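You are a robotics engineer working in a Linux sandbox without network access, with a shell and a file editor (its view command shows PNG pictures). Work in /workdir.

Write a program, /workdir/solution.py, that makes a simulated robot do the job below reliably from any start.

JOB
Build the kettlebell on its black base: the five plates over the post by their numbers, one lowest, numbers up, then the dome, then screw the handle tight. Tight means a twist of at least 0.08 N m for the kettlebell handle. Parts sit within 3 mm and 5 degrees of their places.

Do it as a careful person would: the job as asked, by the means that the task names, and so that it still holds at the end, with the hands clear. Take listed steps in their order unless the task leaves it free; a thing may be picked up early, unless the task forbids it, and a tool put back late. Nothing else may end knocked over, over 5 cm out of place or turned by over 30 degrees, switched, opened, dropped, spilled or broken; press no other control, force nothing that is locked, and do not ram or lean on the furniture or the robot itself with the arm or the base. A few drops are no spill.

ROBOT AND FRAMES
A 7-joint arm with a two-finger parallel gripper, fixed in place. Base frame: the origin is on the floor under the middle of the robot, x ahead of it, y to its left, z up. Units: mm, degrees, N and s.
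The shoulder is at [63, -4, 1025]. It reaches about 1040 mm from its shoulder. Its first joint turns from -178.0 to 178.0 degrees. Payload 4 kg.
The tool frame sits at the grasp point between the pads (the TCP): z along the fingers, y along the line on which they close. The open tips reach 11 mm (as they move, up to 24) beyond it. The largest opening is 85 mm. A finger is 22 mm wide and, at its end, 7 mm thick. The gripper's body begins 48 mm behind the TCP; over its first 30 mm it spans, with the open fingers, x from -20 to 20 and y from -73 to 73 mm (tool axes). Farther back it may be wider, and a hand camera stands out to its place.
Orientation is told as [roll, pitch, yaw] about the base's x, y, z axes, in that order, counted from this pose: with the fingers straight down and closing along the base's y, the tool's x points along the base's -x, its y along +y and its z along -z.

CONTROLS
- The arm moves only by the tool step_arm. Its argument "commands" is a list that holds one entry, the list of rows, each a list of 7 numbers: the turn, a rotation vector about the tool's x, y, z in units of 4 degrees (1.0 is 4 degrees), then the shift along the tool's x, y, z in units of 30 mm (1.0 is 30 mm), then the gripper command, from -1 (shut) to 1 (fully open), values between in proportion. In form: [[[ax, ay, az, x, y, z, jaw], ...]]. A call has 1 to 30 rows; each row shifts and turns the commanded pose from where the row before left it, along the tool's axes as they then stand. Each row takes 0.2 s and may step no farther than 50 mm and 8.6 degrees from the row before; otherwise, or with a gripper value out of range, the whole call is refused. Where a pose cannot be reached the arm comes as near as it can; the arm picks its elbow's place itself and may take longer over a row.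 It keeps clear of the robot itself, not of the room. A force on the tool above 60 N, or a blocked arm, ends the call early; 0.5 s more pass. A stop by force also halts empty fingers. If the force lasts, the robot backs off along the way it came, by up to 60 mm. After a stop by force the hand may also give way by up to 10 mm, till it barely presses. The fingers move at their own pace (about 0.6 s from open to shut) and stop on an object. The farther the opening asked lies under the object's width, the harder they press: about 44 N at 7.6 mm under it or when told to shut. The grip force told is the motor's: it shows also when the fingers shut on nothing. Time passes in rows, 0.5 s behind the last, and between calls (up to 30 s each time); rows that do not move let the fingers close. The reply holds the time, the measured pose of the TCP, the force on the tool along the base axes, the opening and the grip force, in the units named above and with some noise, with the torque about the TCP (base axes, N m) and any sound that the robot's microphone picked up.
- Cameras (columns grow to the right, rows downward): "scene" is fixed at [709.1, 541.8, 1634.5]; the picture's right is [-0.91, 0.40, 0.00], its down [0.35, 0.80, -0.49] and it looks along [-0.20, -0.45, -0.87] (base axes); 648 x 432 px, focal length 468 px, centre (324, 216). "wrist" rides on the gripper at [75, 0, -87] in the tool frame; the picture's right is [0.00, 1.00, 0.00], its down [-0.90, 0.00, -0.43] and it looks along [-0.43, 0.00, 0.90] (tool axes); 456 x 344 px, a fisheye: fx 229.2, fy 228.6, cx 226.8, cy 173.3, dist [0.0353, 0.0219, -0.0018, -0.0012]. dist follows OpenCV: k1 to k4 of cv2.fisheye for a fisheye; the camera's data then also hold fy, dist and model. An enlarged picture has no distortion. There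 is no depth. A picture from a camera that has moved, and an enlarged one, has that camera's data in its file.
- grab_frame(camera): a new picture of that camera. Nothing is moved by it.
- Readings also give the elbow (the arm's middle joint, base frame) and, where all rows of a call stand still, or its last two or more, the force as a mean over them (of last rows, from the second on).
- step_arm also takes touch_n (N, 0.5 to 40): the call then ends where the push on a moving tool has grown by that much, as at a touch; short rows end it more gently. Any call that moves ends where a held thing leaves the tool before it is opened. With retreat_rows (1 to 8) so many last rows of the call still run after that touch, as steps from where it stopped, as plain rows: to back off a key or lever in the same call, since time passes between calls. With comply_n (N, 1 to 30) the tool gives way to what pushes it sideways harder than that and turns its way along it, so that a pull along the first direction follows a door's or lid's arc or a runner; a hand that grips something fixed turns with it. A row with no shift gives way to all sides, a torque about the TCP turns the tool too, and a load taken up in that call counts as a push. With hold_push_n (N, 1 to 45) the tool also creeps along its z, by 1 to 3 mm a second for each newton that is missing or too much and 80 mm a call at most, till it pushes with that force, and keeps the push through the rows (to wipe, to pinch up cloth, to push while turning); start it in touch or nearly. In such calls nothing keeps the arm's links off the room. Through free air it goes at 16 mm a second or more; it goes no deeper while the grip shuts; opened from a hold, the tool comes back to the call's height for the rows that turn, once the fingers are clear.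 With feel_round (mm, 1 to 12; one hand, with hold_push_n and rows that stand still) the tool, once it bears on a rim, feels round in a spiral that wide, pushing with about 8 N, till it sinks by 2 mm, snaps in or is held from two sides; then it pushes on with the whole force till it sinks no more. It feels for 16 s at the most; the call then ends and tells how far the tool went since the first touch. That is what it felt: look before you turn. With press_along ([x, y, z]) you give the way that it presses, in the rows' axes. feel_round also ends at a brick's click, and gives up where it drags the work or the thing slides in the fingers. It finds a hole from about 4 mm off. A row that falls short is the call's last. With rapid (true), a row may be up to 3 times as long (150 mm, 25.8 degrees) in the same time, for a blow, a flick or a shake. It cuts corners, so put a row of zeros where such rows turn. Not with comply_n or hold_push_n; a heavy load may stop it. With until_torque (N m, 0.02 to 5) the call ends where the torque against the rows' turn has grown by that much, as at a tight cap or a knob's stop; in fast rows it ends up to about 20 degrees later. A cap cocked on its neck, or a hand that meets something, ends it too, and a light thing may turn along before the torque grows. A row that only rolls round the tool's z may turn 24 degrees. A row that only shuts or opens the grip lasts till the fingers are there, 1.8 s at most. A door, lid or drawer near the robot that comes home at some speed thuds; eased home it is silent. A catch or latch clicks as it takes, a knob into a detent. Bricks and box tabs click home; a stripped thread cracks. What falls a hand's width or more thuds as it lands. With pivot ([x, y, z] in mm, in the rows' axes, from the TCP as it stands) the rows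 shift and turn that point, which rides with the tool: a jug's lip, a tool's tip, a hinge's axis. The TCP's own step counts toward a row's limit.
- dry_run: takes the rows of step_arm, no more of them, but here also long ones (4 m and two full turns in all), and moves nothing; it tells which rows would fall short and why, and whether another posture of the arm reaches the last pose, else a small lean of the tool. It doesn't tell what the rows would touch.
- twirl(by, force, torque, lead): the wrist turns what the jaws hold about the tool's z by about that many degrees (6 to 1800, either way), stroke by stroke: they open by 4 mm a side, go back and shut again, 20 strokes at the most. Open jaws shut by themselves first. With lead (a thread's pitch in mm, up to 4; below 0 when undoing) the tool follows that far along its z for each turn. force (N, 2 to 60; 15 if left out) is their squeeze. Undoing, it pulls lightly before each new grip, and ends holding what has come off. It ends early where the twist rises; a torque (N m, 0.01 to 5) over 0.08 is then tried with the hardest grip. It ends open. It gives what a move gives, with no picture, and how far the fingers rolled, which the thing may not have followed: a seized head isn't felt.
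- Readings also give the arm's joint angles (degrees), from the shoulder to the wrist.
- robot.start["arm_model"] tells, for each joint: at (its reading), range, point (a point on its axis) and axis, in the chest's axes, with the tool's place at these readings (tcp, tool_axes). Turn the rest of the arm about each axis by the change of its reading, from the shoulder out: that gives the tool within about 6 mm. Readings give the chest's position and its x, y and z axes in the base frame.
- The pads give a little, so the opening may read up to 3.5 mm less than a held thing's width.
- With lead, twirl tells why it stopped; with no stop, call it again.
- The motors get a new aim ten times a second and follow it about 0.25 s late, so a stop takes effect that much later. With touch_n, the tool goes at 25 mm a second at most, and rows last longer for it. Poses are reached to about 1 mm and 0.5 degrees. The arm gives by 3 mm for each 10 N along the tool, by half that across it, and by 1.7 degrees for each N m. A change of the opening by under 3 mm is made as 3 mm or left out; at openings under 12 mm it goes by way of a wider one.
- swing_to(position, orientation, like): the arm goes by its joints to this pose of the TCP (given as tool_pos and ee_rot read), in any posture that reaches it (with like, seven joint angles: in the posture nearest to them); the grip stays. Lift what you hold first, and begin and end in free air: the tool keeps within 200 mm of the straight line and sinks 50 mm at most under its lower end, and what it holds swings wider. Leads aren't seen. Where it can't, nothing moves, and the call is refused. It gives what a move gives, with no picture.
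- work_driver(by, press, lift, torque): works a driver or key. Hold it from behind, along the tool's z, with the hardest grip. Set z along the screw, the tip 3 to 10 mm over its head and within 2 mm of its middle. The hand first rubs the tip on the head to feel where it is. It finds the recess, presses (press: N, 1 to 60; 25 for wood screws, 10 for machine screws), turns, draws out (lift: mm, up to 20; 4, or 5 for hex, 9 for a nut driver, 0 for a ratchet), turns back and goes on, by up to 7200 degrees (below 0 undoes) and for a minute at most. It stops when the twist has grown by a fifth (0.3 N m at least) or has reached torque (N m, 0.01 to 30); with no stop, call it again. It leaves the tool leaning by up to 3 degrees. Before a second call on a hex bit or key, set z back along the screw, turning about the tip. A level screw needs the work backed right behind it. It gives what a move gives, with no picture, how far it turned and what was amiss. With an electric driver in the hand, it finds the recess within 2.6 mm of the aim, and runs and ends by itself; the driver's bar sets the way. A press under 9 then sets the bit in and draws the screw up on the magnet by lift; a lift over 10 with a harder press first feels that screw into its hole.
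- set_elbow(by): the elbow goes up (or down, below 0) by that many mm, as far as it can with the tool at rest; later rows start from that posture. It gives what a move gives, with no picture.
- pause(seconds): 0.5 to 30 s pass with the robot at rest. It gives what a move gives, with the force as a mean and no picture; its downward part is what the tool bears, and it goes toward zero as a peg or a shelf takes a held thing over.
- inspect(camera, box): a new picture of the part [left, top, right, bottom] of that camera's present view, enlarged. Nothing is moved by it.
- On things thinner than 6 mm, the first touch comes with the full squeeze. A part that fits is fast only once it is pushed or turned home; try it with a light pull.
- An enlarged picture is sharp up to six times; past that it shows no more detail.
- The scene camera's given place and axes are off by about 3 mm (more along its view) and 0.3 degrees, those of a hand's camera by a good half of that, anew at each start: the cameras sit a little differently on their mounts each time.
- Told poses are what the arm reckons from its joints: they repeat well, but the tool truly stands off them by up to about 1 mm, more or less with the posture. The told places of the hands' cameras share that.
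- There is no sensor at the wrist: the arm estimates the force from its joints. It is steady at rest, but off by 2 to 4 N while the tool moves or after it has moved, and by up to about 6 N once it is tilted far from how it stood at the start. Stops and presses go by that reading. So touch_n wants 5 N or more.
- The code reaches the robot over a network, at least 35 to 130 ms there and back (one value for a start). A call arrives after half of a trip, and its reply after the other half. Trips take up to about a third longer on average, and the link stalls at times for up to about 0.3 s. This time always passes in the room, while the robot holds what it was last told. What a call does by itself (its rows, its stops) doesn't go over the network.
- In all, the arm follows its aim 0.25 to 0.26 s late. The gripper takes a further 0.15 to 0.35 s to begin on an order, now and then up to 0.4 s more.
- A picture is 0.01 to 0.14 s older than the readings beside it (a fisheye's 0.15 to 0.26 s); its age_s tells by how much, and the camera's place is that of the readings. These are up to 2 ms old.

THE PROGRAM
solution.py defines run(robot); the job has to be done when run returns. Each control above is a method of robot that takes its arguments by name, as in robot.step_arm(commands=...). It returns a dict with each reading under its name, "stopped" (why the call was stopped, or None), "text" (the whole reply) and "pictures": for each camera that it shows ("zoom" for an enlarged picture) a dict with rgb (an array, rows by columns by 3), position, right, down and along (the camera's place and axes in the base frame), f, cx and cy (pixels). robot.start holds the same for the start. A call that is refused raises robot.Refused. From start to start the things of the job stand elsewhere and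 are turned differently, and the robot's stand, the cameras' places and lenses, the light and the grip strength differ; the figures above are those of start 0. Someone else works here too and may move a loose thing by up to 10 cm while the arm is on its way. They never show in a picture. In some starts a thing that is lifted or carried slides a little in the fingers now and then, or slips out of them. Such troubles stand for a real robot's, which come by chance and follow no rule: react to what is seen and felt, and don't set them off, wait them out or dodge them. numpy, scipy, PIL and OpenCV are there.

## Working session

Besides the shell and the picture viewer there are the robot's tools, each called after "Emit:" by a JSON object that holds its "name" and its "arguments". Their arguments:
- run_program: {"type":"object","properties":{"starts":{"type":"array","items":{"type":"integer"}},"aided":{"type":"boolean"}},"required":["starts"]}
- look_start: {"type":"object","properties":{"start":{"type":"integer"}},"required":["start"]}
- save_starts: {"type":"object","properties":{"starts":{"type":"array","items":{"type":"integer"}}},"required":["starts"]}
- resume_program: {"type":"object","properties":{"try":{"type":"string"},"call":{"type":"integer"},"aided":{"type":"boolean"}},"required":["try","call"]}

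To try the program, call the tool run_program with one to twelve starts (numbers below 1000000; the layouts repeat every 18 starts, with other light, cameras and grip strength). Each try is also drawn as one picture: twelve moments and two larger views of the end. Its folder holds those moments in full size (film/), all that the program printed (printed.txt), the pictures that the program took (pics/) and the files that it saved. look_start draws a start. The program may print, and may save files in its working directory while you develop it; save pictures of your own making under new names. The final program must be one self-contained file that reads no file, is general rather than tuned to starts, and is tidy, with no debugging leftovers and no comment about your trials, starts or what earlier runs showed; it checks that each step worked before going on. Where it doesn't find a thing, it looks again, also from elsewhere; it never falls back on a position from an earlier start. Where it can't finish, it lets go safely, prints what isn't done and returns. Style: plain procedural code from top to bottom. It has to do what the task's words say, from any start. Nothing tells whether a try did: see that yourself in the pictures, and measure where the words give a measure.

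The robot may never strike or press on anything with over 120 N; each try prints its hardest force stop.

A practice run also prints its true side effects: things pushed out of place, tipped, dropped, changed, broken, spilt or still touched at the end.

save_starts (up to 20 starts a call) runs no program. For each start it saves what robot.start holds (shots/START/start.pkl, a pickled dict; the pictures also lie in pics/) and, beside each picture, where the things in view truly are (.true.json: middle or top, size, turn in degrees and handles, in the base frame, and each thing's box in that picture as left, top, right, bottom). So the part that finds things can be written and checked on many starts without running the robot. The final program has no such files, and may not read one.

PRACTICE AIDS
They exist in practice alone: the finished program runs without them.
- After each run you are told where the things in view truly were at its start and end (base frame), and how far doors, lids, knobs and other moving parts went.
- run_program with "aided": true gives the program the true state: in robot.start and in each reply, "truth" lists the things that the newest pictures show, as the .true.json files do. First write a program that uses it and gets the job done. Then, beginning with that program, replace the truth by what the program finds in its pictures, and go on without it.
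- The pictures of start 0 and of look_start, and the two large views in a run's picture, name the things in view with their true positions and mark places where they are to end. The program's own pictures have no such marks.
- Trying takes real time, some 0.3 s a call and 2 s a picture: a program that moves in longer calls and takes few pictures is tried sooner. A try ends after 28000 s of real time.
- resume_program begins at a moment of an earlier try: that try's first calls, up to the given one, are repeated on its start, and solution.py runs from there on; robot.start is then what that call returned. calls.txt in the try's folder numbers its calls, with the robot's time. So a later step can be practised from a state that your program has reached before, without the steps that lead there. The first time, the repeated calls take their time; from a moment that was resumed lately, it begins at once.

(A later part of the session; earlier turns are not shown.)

View /tmp/a.png

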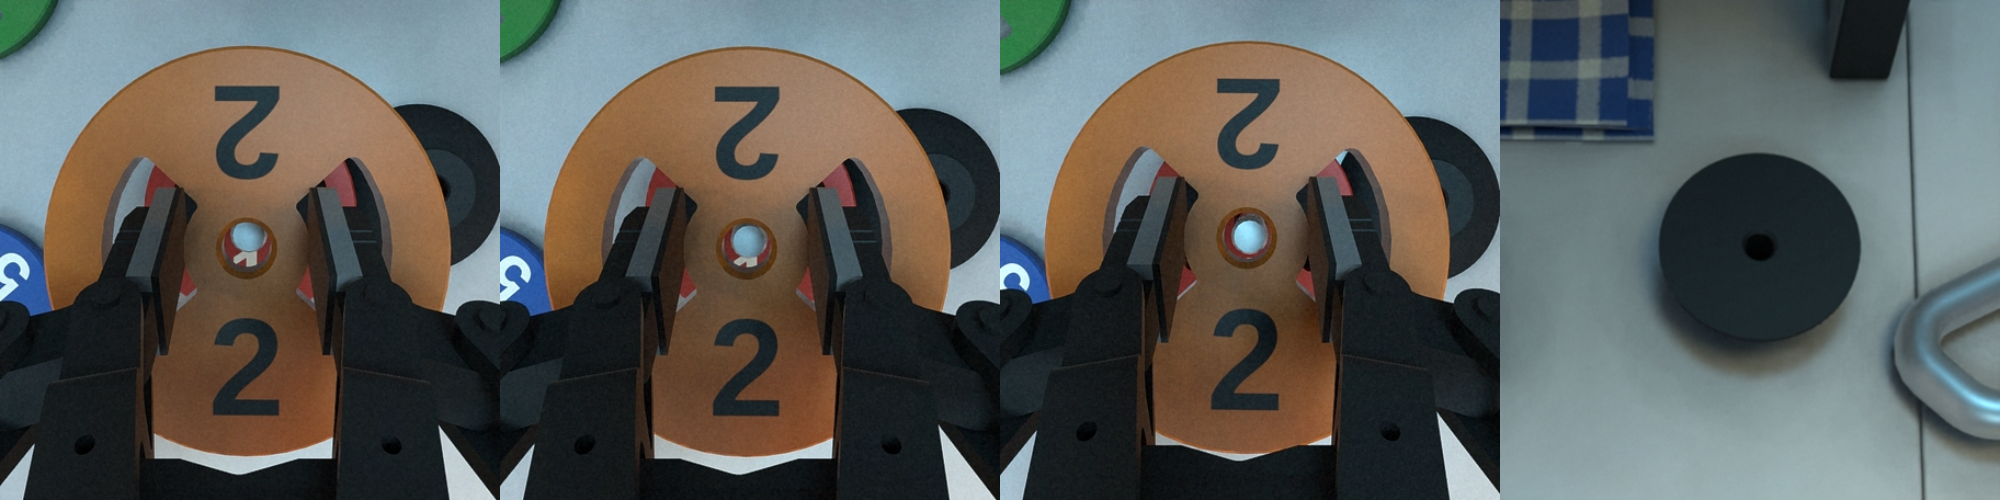

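```bash
cd /workdir && ls && ls dev && wc -l dev/see.py dev/act.py dev/log.py dev/harness.py && cat dev/see.py
```

```text
dev
pics
runs
shots
solution.py
start0
act.py
act_v1.py
act_v2.py
an.py
build.sh
ev.py
harness.py
lib.py
log.py
mont.py
p1.py
p2.py
p3.py
p4.py
p5.py
p6.py
p7.py
p8.py
see.py
see_v2.py
show.py
slid.py
  404 dev/see.py
  954 dev/act.py
   34 dev/log.py
   32 dev/harness.py
 1424 total
"""Build the kettlebell: plates 1 to 5 over the post, then the dome, then the handle, screwed tight.

Units are mm, degrees and N. A pose is a 4 x 4 matrix. A part's origin is the middle of its underside
(for the handle: of its hub's face), its z runs along the hole, and its x through the windows or along the bar.
"""
from collections import namedtuple
from functools import lru_cache
from itertools import product
from types import SimpleNamespace

import cv2
import numpy as np
from scipy.ndimage import median_filter
from scipy.spatial.transform import Rotation

COUNTER = 760.0
PLATE_RADIUS = {1: 51.6, 2: 54.7, 3: 55.7, 4: 53.7, 5: 49.6}
PLATE_HUE = {1: 0, 2: 33, 3: 53, 4: 126, 5: 211}
PLATE_HEIGHT, BASE_HEIGHT, DOME_HEIGHT, POST_HEIGHT = 10.0, 22.0, 26.0, 113.0
BAR_HEIGHT, TUBE_RADIUS = 92.5, 10.6
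LYING_TILT, LYING_HUB_HEIGHT = 97.8, 23.1
HANDLE_LINE = [(22, 26.2), (28, 29), (35.5, 33.8), (41, 41.2), (44.8, 50), (49.2, 71.2), (46.8, 80), (41.5, 87),
               (35, 91), (27, BAR_HEIGHT), (0, BAR_HEIGHT)]
DIGIT_STROKES = {
    1: [(-7, 24.5), (0.5, 20), (0.5, 42), (-7, 42), (7, 42)],
    2: [(-6.5, 25), (-4, 21), (0, 20), (4, 21.5), (6, 25.5), (4, 30), (-4, 36.5), (-6.5, 42), (7, 42)],
    3: [(-6.5, 24.5), (-4, 21), (0, 20), (4, 21), (5.5, 25), (3.5, 29), (-2, 30.5), (4, 32), (6, 36.5), (4, 40.5),
        (0, 42), (-4.5, 41), (-7, 37)],
    4: [(4, 42.5), (4, 20), (2, 20.5), (-8.5, 37), (8, 37)],
    5: [(6, 20), (-5, 20), (-5.5, 30.5), (0, 28.5), (4.5, 30), (6.5, 35), (4.5, 40), (0, 42), (-4.5, 41), (-7, 37.5)],
}
X, Y, Z = np.eye(3)


# ---------------------------------------------------------------- geometry

def wrap(angle):
    return (angle + 180) % 360 - 180


def unit(v):
    return v / (np.linalg.norm(v, axis=-1, keepdims=True) + 1e-12)


def direction(angle):
    return np.array([np.cos(np.radians(angle)), np.sin(np.radians(angle)), 0.0])


def bearing(v):
    return float(np.degrees(np.arctan2(v[1], v[0])))


def turn(axis, angle):
    return Rotation.from_rotvec(np.radians(angle) * np.asarray(axis, float)).as_matrix()


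def pose_of(position, axes=np.eye(3)):
    pose = np.eye(4)
    pose[:3, :3], pose[:3, 3] = axes, position
    return pose


def place(pose, points):
    return np.asarray(points, float) @ pose[:3, :3].T + pose[:3, 3]


def shifted(pose, shift):
    return pose_of(pose[:3, 3] + shift, pose[:3, :3])


def at_height(pose, height):
    return pose_of([pose[0, 3], pose[1, 3], height], pose[:3, :3])


def tilt_of(pose):
    return float(np.degrees(np.arccos(np.clip(pose[2, 2], -1, 1))))


# ---------------------------------------------------------------- outlines of the parts

def arc(radius, height, first=0, last=360):
    return [radius * direction(a) + height * Z for a in np.linspace(first, last, 61)]


def edge(line, tube=0.0, wall=0.0, gap=4.0):
    """Rows of point, tangent, tube radius and wall height along a line that has the material on its left."""
    line = np.asarray(line, float)
    run = np.r_[0, np.cumsum(np.linalg.norm(np.diff(line, axis=0), axis=1))]
    marks = np.linspace(0, run[-1], max(2, round(run[-1] / gap)) + 1)
    ends = np.stack([np.interp(marks, run, line[:, k]) for k in range(3)], 1)
    rows = np.c_[(ends[1:] + ends[:-1]) / 2, unit(np.diff(ends, axis=0)), np.tile([tube, wall], (len(marks) - 1, 1))]
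    return np.r_[rows, rows * [1, 1, 1, 1, 1, 1, -1, 1]] if tube else rows


@lru_cache
def shape_of(name):
    if name in PLATE_RADIUS:
        parts = [edge(arc(PLATE_RADIUS[name], 9.3), wall=8.6), edge(arc(6.6, 8.5, 360, 0), wall=7)]
        for a in (0, 180):
            parts += [edge(arc(39, 10, a + 36, a - 36), wall=10), edge(arc(17, 10, a - 34, a + 34), wall=10),
                      edge([r * direction(a - 41) + 10 * Z for r in (36, 20)], wall=10),
                      edge([r * direction(a + 41) + 10 * Z for r in (20, 36)], wall=10)]
    elif name == 'dome':
        parts = [edge(arc(46, 1)), edge(arc(6.7, DOME_HEIGHT, 360, 0), wall=DOME_HEIGHT, gap=2)]
    elif name == 'base':
        parts = [edge(arc(48, BASE_HEIGHT))]
    else:
        ring = [(x, 0, z) for x, z in HANDLE_LINE] + [(-x, 0, z) for x, z in HANDLE_LINE[-2::-1]]
        parts = [edge(ring, tube=TUBE_RADIUS), edge([(0, 0, 1), (0, 0, 16)], tube=21, gap=2),
                 edge(arc(21, 0), gap=3), edge(arc(21, 17), gap=3)]
    return np.vstack(parts)


def spine_of(pose):
    """Points along the middle of the handle's tube."""
    shape = shape_of('handle')
    return place(pose, shape[shape[:, 6] == TUBE_RADIUS, :3])


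def behind_tube(spine, eye, points, radius):
    """Which points are seen in line with the handle's tube."""
    reach = spine - eye
    return np.max((unit(points - eye) @ reach.T) ** 2 - np.sum(reach ** 2, 1), axis=-1) > -radius ** 2


def outline(name, pose, eye, girth=1.0):
    """The points of a part's outline as seen from the eye, their tangents and their normals across the view."""
    shape = shape_of(name)
    points, along, up = place(pose, shape[:, :3]), shape[:, 3:6] @ pose[:3, :3].T, pose[:3, 2]
    view = unit(points - eye)
    facing = np.sum(np.cross(along, up) * view, 1)
    across = np.cross(along, view)
    seen = np.linalg.norm(across, axis=1) > 0.5
    across = unit(across)
    rim = points + girth * shape[:, 6:7] * across - np.outer(shape[:, 7] * (facing < 0), up)
    if name != 'handle':
        return rim[seen], along[seen], across[seen]
    ends = ~seen & (shape[:, 6] == TUBE_RADIUS)
    seen &= (shape[:, 6] != 0) | (facing < 0) | ((shape[:, 2] == 0) & (view @ up > 0))
    rim, along, across = [rim[seen]], [along[seen]], [across[seen]]
    for point, sight in zip(points[ends][::2], view[ends][::2]):
        first = unit(np.cross(sight, pose[:3, 1]))
        spokes = np.array(arc(1, 0))[::3, :2] @ [first, np.cross(sight, first)]
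        rim.append(point + girth * TUBE_RADIUS * spokes)
        along.append(np.cross(sight, spokes))
        across.append(spokes)
    rim, along, across = np.vstack(rim), np.vstack(along), np.vstack(across)
    seen = ~behind_tube(spine_of(pose), eye, rim, girth * TUBE_RADIUS - 0.4)
    return rim[seen], along[seen], across[seen]


# ---------------------------------------------------------------- pictures

def project(cam, points):
    d = np.asarray(points, float) - cam['position']
    x, y, z = d @ cam['right'], d @ cam['down'], d @ cam['along']
    if cam.get('model') == 'fisheye':
        r = np.hypot(x, y) + 1e-9
        angle = np.arctan2(r, z)
        scale = angle * np.polyval([*cam['dist'][::-1], 1], angle ** 2) / r
    else:
        scale = 1 / np.maximum(z, 1e-3)
    return np.stack([cam['f'] * x * scale + cam['cx'], cam.get('fy', cam['f']) * y * scale + cam['cy']], -1)


def in_view(cam, points):
    """Which points lie inside the picture and are not behind the gripper."""
    uv = project(cam, points)
    inside = np.all((uv > 2) & (uv < np.array(cam['rgb'].shape[1::-1]) - 3), axis=-1)
    to_tool = np.linalg.inv(cam['tool'])
    eye, local = place(to_tool, cam['position']), place(to_tool, points)
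    for x in (13, -13):
        share = (eye[0] - x) / np.maximum(eye[0] - local[..., 0], 1e-3)
        y, z = (eye[k] + share * (local[..., k] - eye[k]) for k in (1, 2))
        finger = (np.abs(y) > cam['width'] / 2 - 2) & (np.abs(y) < cam['width'] / 2 + 16 + np.maximum(0, 10 - z))
        inside &= ~((share < 1.1) & ((finger & (z < 27)) | (z < -52)))
    if 'tube' in cam:
        inside &= ~behind_tube(cam['tube'], cam['position'], points, TUBE_RADIUS + 3)
    return inside


def colours(cam, points):
    """The logarithm of the picture's colours at a grid of points in space."""
    uv = project(cam, points).astype(np.float32)
    return cv2.remap(cam['log'], uv[..., 0], uv[..., 1], cv2.INTER_LINEAR, borderMode=cv2.BORDER_REPLICATE)


def edge_field(cam, name, corner, far_corner):
    """The directions of edges on a level plane in 1 mm cells, as complex numbers of twice their angle."""
    gx, gy = np.meshgrid(np.arange(corner[0], far_corner[0]), np.arange(corner[1], far_corner[1]))
    plane = np.dstack([gx, gy, np.full(gx.shape, corner[2])])
    flat, valid = cv2.GaussianBlur(colours(cam, plane), (0, 0), 0.8), in_view(cam, plane)
    if not valid.any():
        return np.zeros(gx.shape, np.complex64)
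    field = np.sum((np.gradient(flat, axis=1) + 1j * np.gradient(flat, axis=0)) ** 2, 2)
    field = field / (np.abs(field) + 12 * np.median(np.abs(field[valid])) + 1e-9)
    if name == 'handle':
        contrast = flat - np.median(flat[valid], axis=0)
        other = (np.ptp(contrast, axis=2) > 0.65) | (contrast.mean(2) < -1.0)
        valid &= cv2.dilate(other.astype(np.uint8), np.ones((9, 9))) == 0
    field = cv2.GaussianBlur(np.dstack([field.real, field.imag]) * valid[..., None], (0, 0), 2.2)
    return field @ np.array([1, -1j], np.complex64)


def rough_poses(cam, name, rests, low, high):
    """Scores and poses, best first, of a part with its middle between two corners, judged by the run of edges."""
    eye, corner = cam['position'], np.array([low[0] - 100, low[1] - 100, middle_of(name, rests[0])[2]])
    field = edge_field(cam, name, corner, np.add(high, 100))
    xs, ys = np.arange(low[0], high[0], 4.0), np.arange(low[1], high[1], 4.0)
    centre, found = np.array([xs.mean(), ys.mean(), 0]), []
    for rest in rests:
        span = 360 if tilt_of(rest) > 1 else 1 if name in ('base', 'dome') else 180
        rest = shifted(rest, -middle_of(name, rest) * [1, 1, 0])
        poses = [pose_of(centre, turn(Z, yaw)) @ rest for yaw in range(0, span, 10)]
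        scores = np.zeros((len(poses), len(ys), len(xs)), np.float32)
        for score, pose in zip(scores, poses):
            lines = [outline(name, pose, eye, girth) for girth in ((1, 0.3) if name == 'handle' else (1,))]
            lines = np.vstack([np.c_[points - centre, tangents] for points, tangents, _ in lines])
            for x, y, z, tx, ty, tz in lines[np.linspace(0, len(lines) - 1, 80).astype(int)]:
                scale = (eye[2] - corner[2]) / (eye[2] - z)
                dx, dy = xs[None] + x - eye[0], ys[:, None] + y - eye[1]
                normal = 1j * tx - ty + ((1j * dx - dy) * tz / (eye[2] - z) if abs(tz) > 0.3 else 0)
                col = np.clip(eye[0] + scale * dx - corner[0] + 0.5, 0, field.shape[1] - 1).astype(int)
                row = np.clip(eye[1] + scale * dy - corner[1] + 0.5, 0, field.shape[0] - 1).astype(int)
                score += (field[row, col] * (normal / (np.abs(normal) + 1e-6)) ** 2).real / 80
        for _ in range(6):
            k, j, i = np.unravel_index(np.argmax(scores), scores.shape)
            found.append((scores[k, j, i], shifted(poses[k], [xs[i], ys[j], 0] - centre)))
            scores[:, np.hypot(xs[None] - xs[i], ys[:, None] - ys[j]) < 12] = -np.inf
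    return sorted(found, key=lambda lead: -lead[0])


def edge_strengths(cam, points, along, across, span):
    """Offsets across an outline, and how surely a sharp edge runs along it at each offset (0 to 1)."""
    pixel = np.median(np.linalg.norm(points - cam['position'], axis=1)) / cam['f']
    offsets = np.arange(-span - 5 * pixel, span + 5 * pixel, 0.5 * pixel)
    line = points[:, None] + offsets[:, None] * across[:, None]
    strips = np.array([colours(cam, line + t * along[:, None]) for t in np.linspace(-2.2, 2.2, 7)])
    slope = np.gradient(strips.mean(0), 0.5 * pixel, axis=1)
    strength = np.linalg.norm(slope - median_filter(slope, (1, 25, 1), mode='nearest'), axis=2)
    slant = np.linalg.norm(strips[4:].mean(0) - strips[:3].mean(0), axis=2) / 2.9
    peak = (strength > np.roll(strength, 1, 1)) & (strength >= np.roll(strength, -1, 1))
    floor = 5 * np.percentile(strength, 40) + 1e-6
    return offsets, peak * strength ** 2 / (strength ** 2 + (1.5 * slant) ** 2 + floor ** 2), max(1.0, 1.2 * pixel)


def fit(cams, name, pose, rise=0.0, lean=0.0, start=4.0):
    """Draw a pose onto the edges in the pictures; returns it and the share of its outline that lies on edges.

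    rise (mm) and lean (degrees) tell how far its height and its tilt may be in doubt.
    """
    first, share = pose, 0.0
    doubt = np.array([30, 30, rise, *np.radians([lean, lean, 30])]) + 1e-5
    for spread in [start, start, 0.7 * start, 0.5 * start, 0.35 * start, 0.9, 0.7, 0.5, 0.5]:
        rows, gaps, weights, hits = [], [], [], []
        for cam in cams:
            points, along, across = outline(name, pose, cam['position'])
            seen = in_view(cam, points)
            if seen.mean() < 0.25:
                return pose, 0.0
            offsets, strength, slack = edge_strengths(cam, points[seen], along[seen], across[seen], 2.5 * spread + 2)
            pull = strength ** 2 * np.exp(-0.5 * (offsets / spread) ** 2)
            total = pull.sum(1)
            gaps.append(pull @ offsets / (total + 1e-9))
            weights.append(total / (total + 0.1))
            hits.append(np.max(strength * (np.abs(offsets) < slack), axis=1))
            rows.append(np.c_[across, np.cross(points - pose[:3, 3], across)][seen])
        rows, gaps, weights = np.vstack(rows), np.concatenate(gaps), np.concatenate(weights)
        share = float(np.mean(np.concatenate(hits)))
        moved = np.r_[pose[:3, 3] - first[:3, 3], Rotation.from_matrix(pose[:3, :3] @ first[:3, :3].T).as_rotvec()]
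        prior = spread ** 2 / doubt ** 2
        change = np.linalg.solve((rows.T * weights) @ rows + np.diag(prior), rows.T @ (weights * gaps) - prior * moved)
        pose = pose_of(pose[:3, 3] + change[:3], Rotation.from_rotvec(change[3:]).as_matrix() @ pose[:3, :3])
    return pose, share


def best_fit(cams, name, pose, **doubts):
    """The better of a fit that keeps to near edges and one that reaches farther."""
    return max((fit(cams, name, pose, start=start, **doubts) for start in (1.5, 4.5)), key=lambda found: found[1])


def read_number(cam, pose):
    """The number printed on a plate, 0 if its upper face is blank, or None."""
    x, y = np.meshgrid(np.arange(-12, 12.1, 0.5), np.arange(16, 46.1, 0.5))
    face = sum(colours(cam, place(pose, np.dstack([side * x, -side * y, np.full(x.shape, PLATE_HEIGHT)])))
               for side in (1, -1)) / 2
    match = {}
    for number, strokes in DIGIT_STROKES.items():
        drawn = np.zeros(x.shape, np.float32)
        cv2.polylines(drawn, [np.int32((np.array(strokes) + [12, -16]) * 2)], False, 1, 7)
        drawn = cv2.GaussianBlur(drawn, (0, 0), 1.5)[2:-2, 2:-2]
        match[number] = np.abs(cv2.matchTemplate(face.sum(2), drawn, cv2.TM_CCOEFF_NORMED)).max()
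    number = max(match, key=match.get)
    if match[number] > 0.7:
        return number
    return 0 if face[8:-8, 8:-8].std((0, 1)).max() < 0.1 else None


def resting(name, height=COUNTER):
    """The ways in which a part may rest on a level top."""
    if name == 'handle':
        return [pose_of((height + LYING_HUB_HEIGHT) * Z, turn(X, LYING_TILT)), pose_of(height * Z)]
    return [pose_of(height * Z)]


def lowest_point(name, pose):
    shape = shape_of(name)
    return np.min(place(pose, shape[:, :3] - shape[:, 7:] * Z)[:, 2] - np.abs(shape[:, 6]))


def propped(name):
    """Ways in which a fallen part may lean on something, with its lowest point on the counter."""
    spins = {'dome': [0], 'handle': range(0, 360, 24)}.get(name, range(0, 180, 20))
    poses = [pose_of(np.zeros(3), turn(X, tilt) @ turn(Z, spin)) @ resting(name, 0)[0]
             for tilt in (14, 30, 46, 62) for spin in spins]
    return [shifted(pose, (COUNTER - lowest_point(name, pose)) * Z) for pose in poses]


def rotation_between(a, b):
    return turn(unit(np.cross(a, b)), np.degrees(np.arccos(np.clip(a @ b, -1, 1))))


def levelled(name, pose):
    """The nearest pose in which a part rests level on the counter."""
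    ways = resting(name)
    if name == 'handle':
        ways.append(ways[0] @ pose_of(np.zeros(3), turn(Z, 180)))
    rest = max(ways, key=lambda way: way[2, :3] @ pose[2, :3])
    level = pose_of(rest[:3, 3], rotation_between(pose[:3, :3] @ rest[2, :3], Z) @ pose[:3, :3])
    return shifted(level, (middle_of(name, pose) - middle_of(name, level)) * [1, 1, 0])


def lies_level(name, pose):
    level = levelled(name, pose)
    return level[2, :3] @ pose[2, :3] > np.cos(np.radians(5)) and abs(level[2, 3] - pose[2, 3]) < 5


def middle_of(name, pose):
    return place(pose, (50 if name == 'handle' else 5) * Z)


def looks_right(cam, name, pose):
    """Whether the surface inside an outline is that of the part: by its number, or else by its colour."""
    number = name in PLATE_RADIUS and read_number(cam, pose)
    if number:
        return number == name
    ring = np.array(arc(75, 0) + arc(100, 0)) + [*middle_of(name, pose)[:2], COUNTER]
    tube = [(side * x, 0, z) for x, z in HANDLE_LINE for side in (1, -1)]
    body = place(pose, {'handle': tube, 'dome': arc(36, 6), 'base': arc(36, BASE_HEIGHT)}.get(name, arc(44, 10)))
    body, ring = body[in_view(cam, body)], ring[in_view(cam, ring)]
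    if len(body) < 4 or len(ring) < 4:
        return False
    contrast = colours(cam, body[None])[0] - np.percentile(colours(cam, ring[None])[0], 70, axis=0)
    tint = contrast @ [direction(angle) for angle in (0, 120, 240)]
    shade, vivid = np.median(contrast.mean(1)), np.median(np.linalg.norm(tint, axis=1))
    if name in PLATE_RADIUS:
        hue = bearing(np.median(tint, axis=0))
        return vivid > 0.3 and name == min(PLATE_HUE, key=lambda other: abs(wrap(hue - PLATE_HUE[other])))
    return vivid < 0.58 and (shade > -0.95 if name == 'handle' else shade < -0.75)


def likely_poses(cam, name, rests, low, high):
    return [lead for lead in rough_poses(cam, name, rests, low, high) if looks_right(cam, name, lead[1])]


def spot(cam, name, rests, low, high, loose=False):
    """The best fit of a part between two corners in one picture, and its share; (None, 0) if it isn't there."""
    best = None, 0.0
    for _, pose in (likely_poses if loose else rough_poses)(cam, name, rests, low, high)[:12 if loose else 6]:
        pose, share = fit([cam], name, pose, rise=8 if loose else 0.3, lean=8 * loose)
        if share > best[1] and looks_right(cam, name, pose):
            best = pose, share
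        if best[1] > 0.8:
            break
    return best


def find_tip(cam, middle, held=None):
    """The middle of the post's bright tip near a point at its height, or None.

    With held (name and pose of a part in the hand) it is sought through that part's hole.
    """
    x, y = np.meshgrid(*[np.arange(-20, 20.1, 0.25)] * 2)
    points = middle + np.dstack([x, y, 0 * x])
    window = np.hypot(x, y) < 8.5
    if held:
        to_part = np.linalg.inv(held[1])
        eye, local = place(to_part, cam['position']), place(to_part, points)
        window = np.ones(x.shape, bool)
        for level in (0, DOME_HEIGHT) if held[0] == 'dome' else (1.5, 8.5):
            crossing = eye + (local - eye) * ((level - eye[2]) / (local[..., 2:] - eye[2]))
            window &= np.linalg.norm(crossing[..., :2], axis=2) < 6.3
    if window.sum() < 600:
        return None
    shine = np.exp(colours(cam, points).min(2))
    shine = (shine - shine[window].mean()) * window
    disc = (np.hypot(x, y) < 5.1)[60:-60, 60:-60].astype(np.float32)
    overlap = cv2.filter2D(window.astype(np.float32), -1, disc).clip(0, window.sum())
    match = cv2.filter2D(shine.astype(np.float32), -1, disc) / np.sqrt(
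        (overlap * (1 - overlap / window.sum()) + 1) * np.sum(shine ** 2) + 1e-9)
    match[overlap < 150] = 0
    best = np.unravel_index(np.argmax(match), match.shape)
    note('tip', round(float(match[best]), 2))
    return points[best] if match[best] > (0.58 if held else 0.7) else None
```

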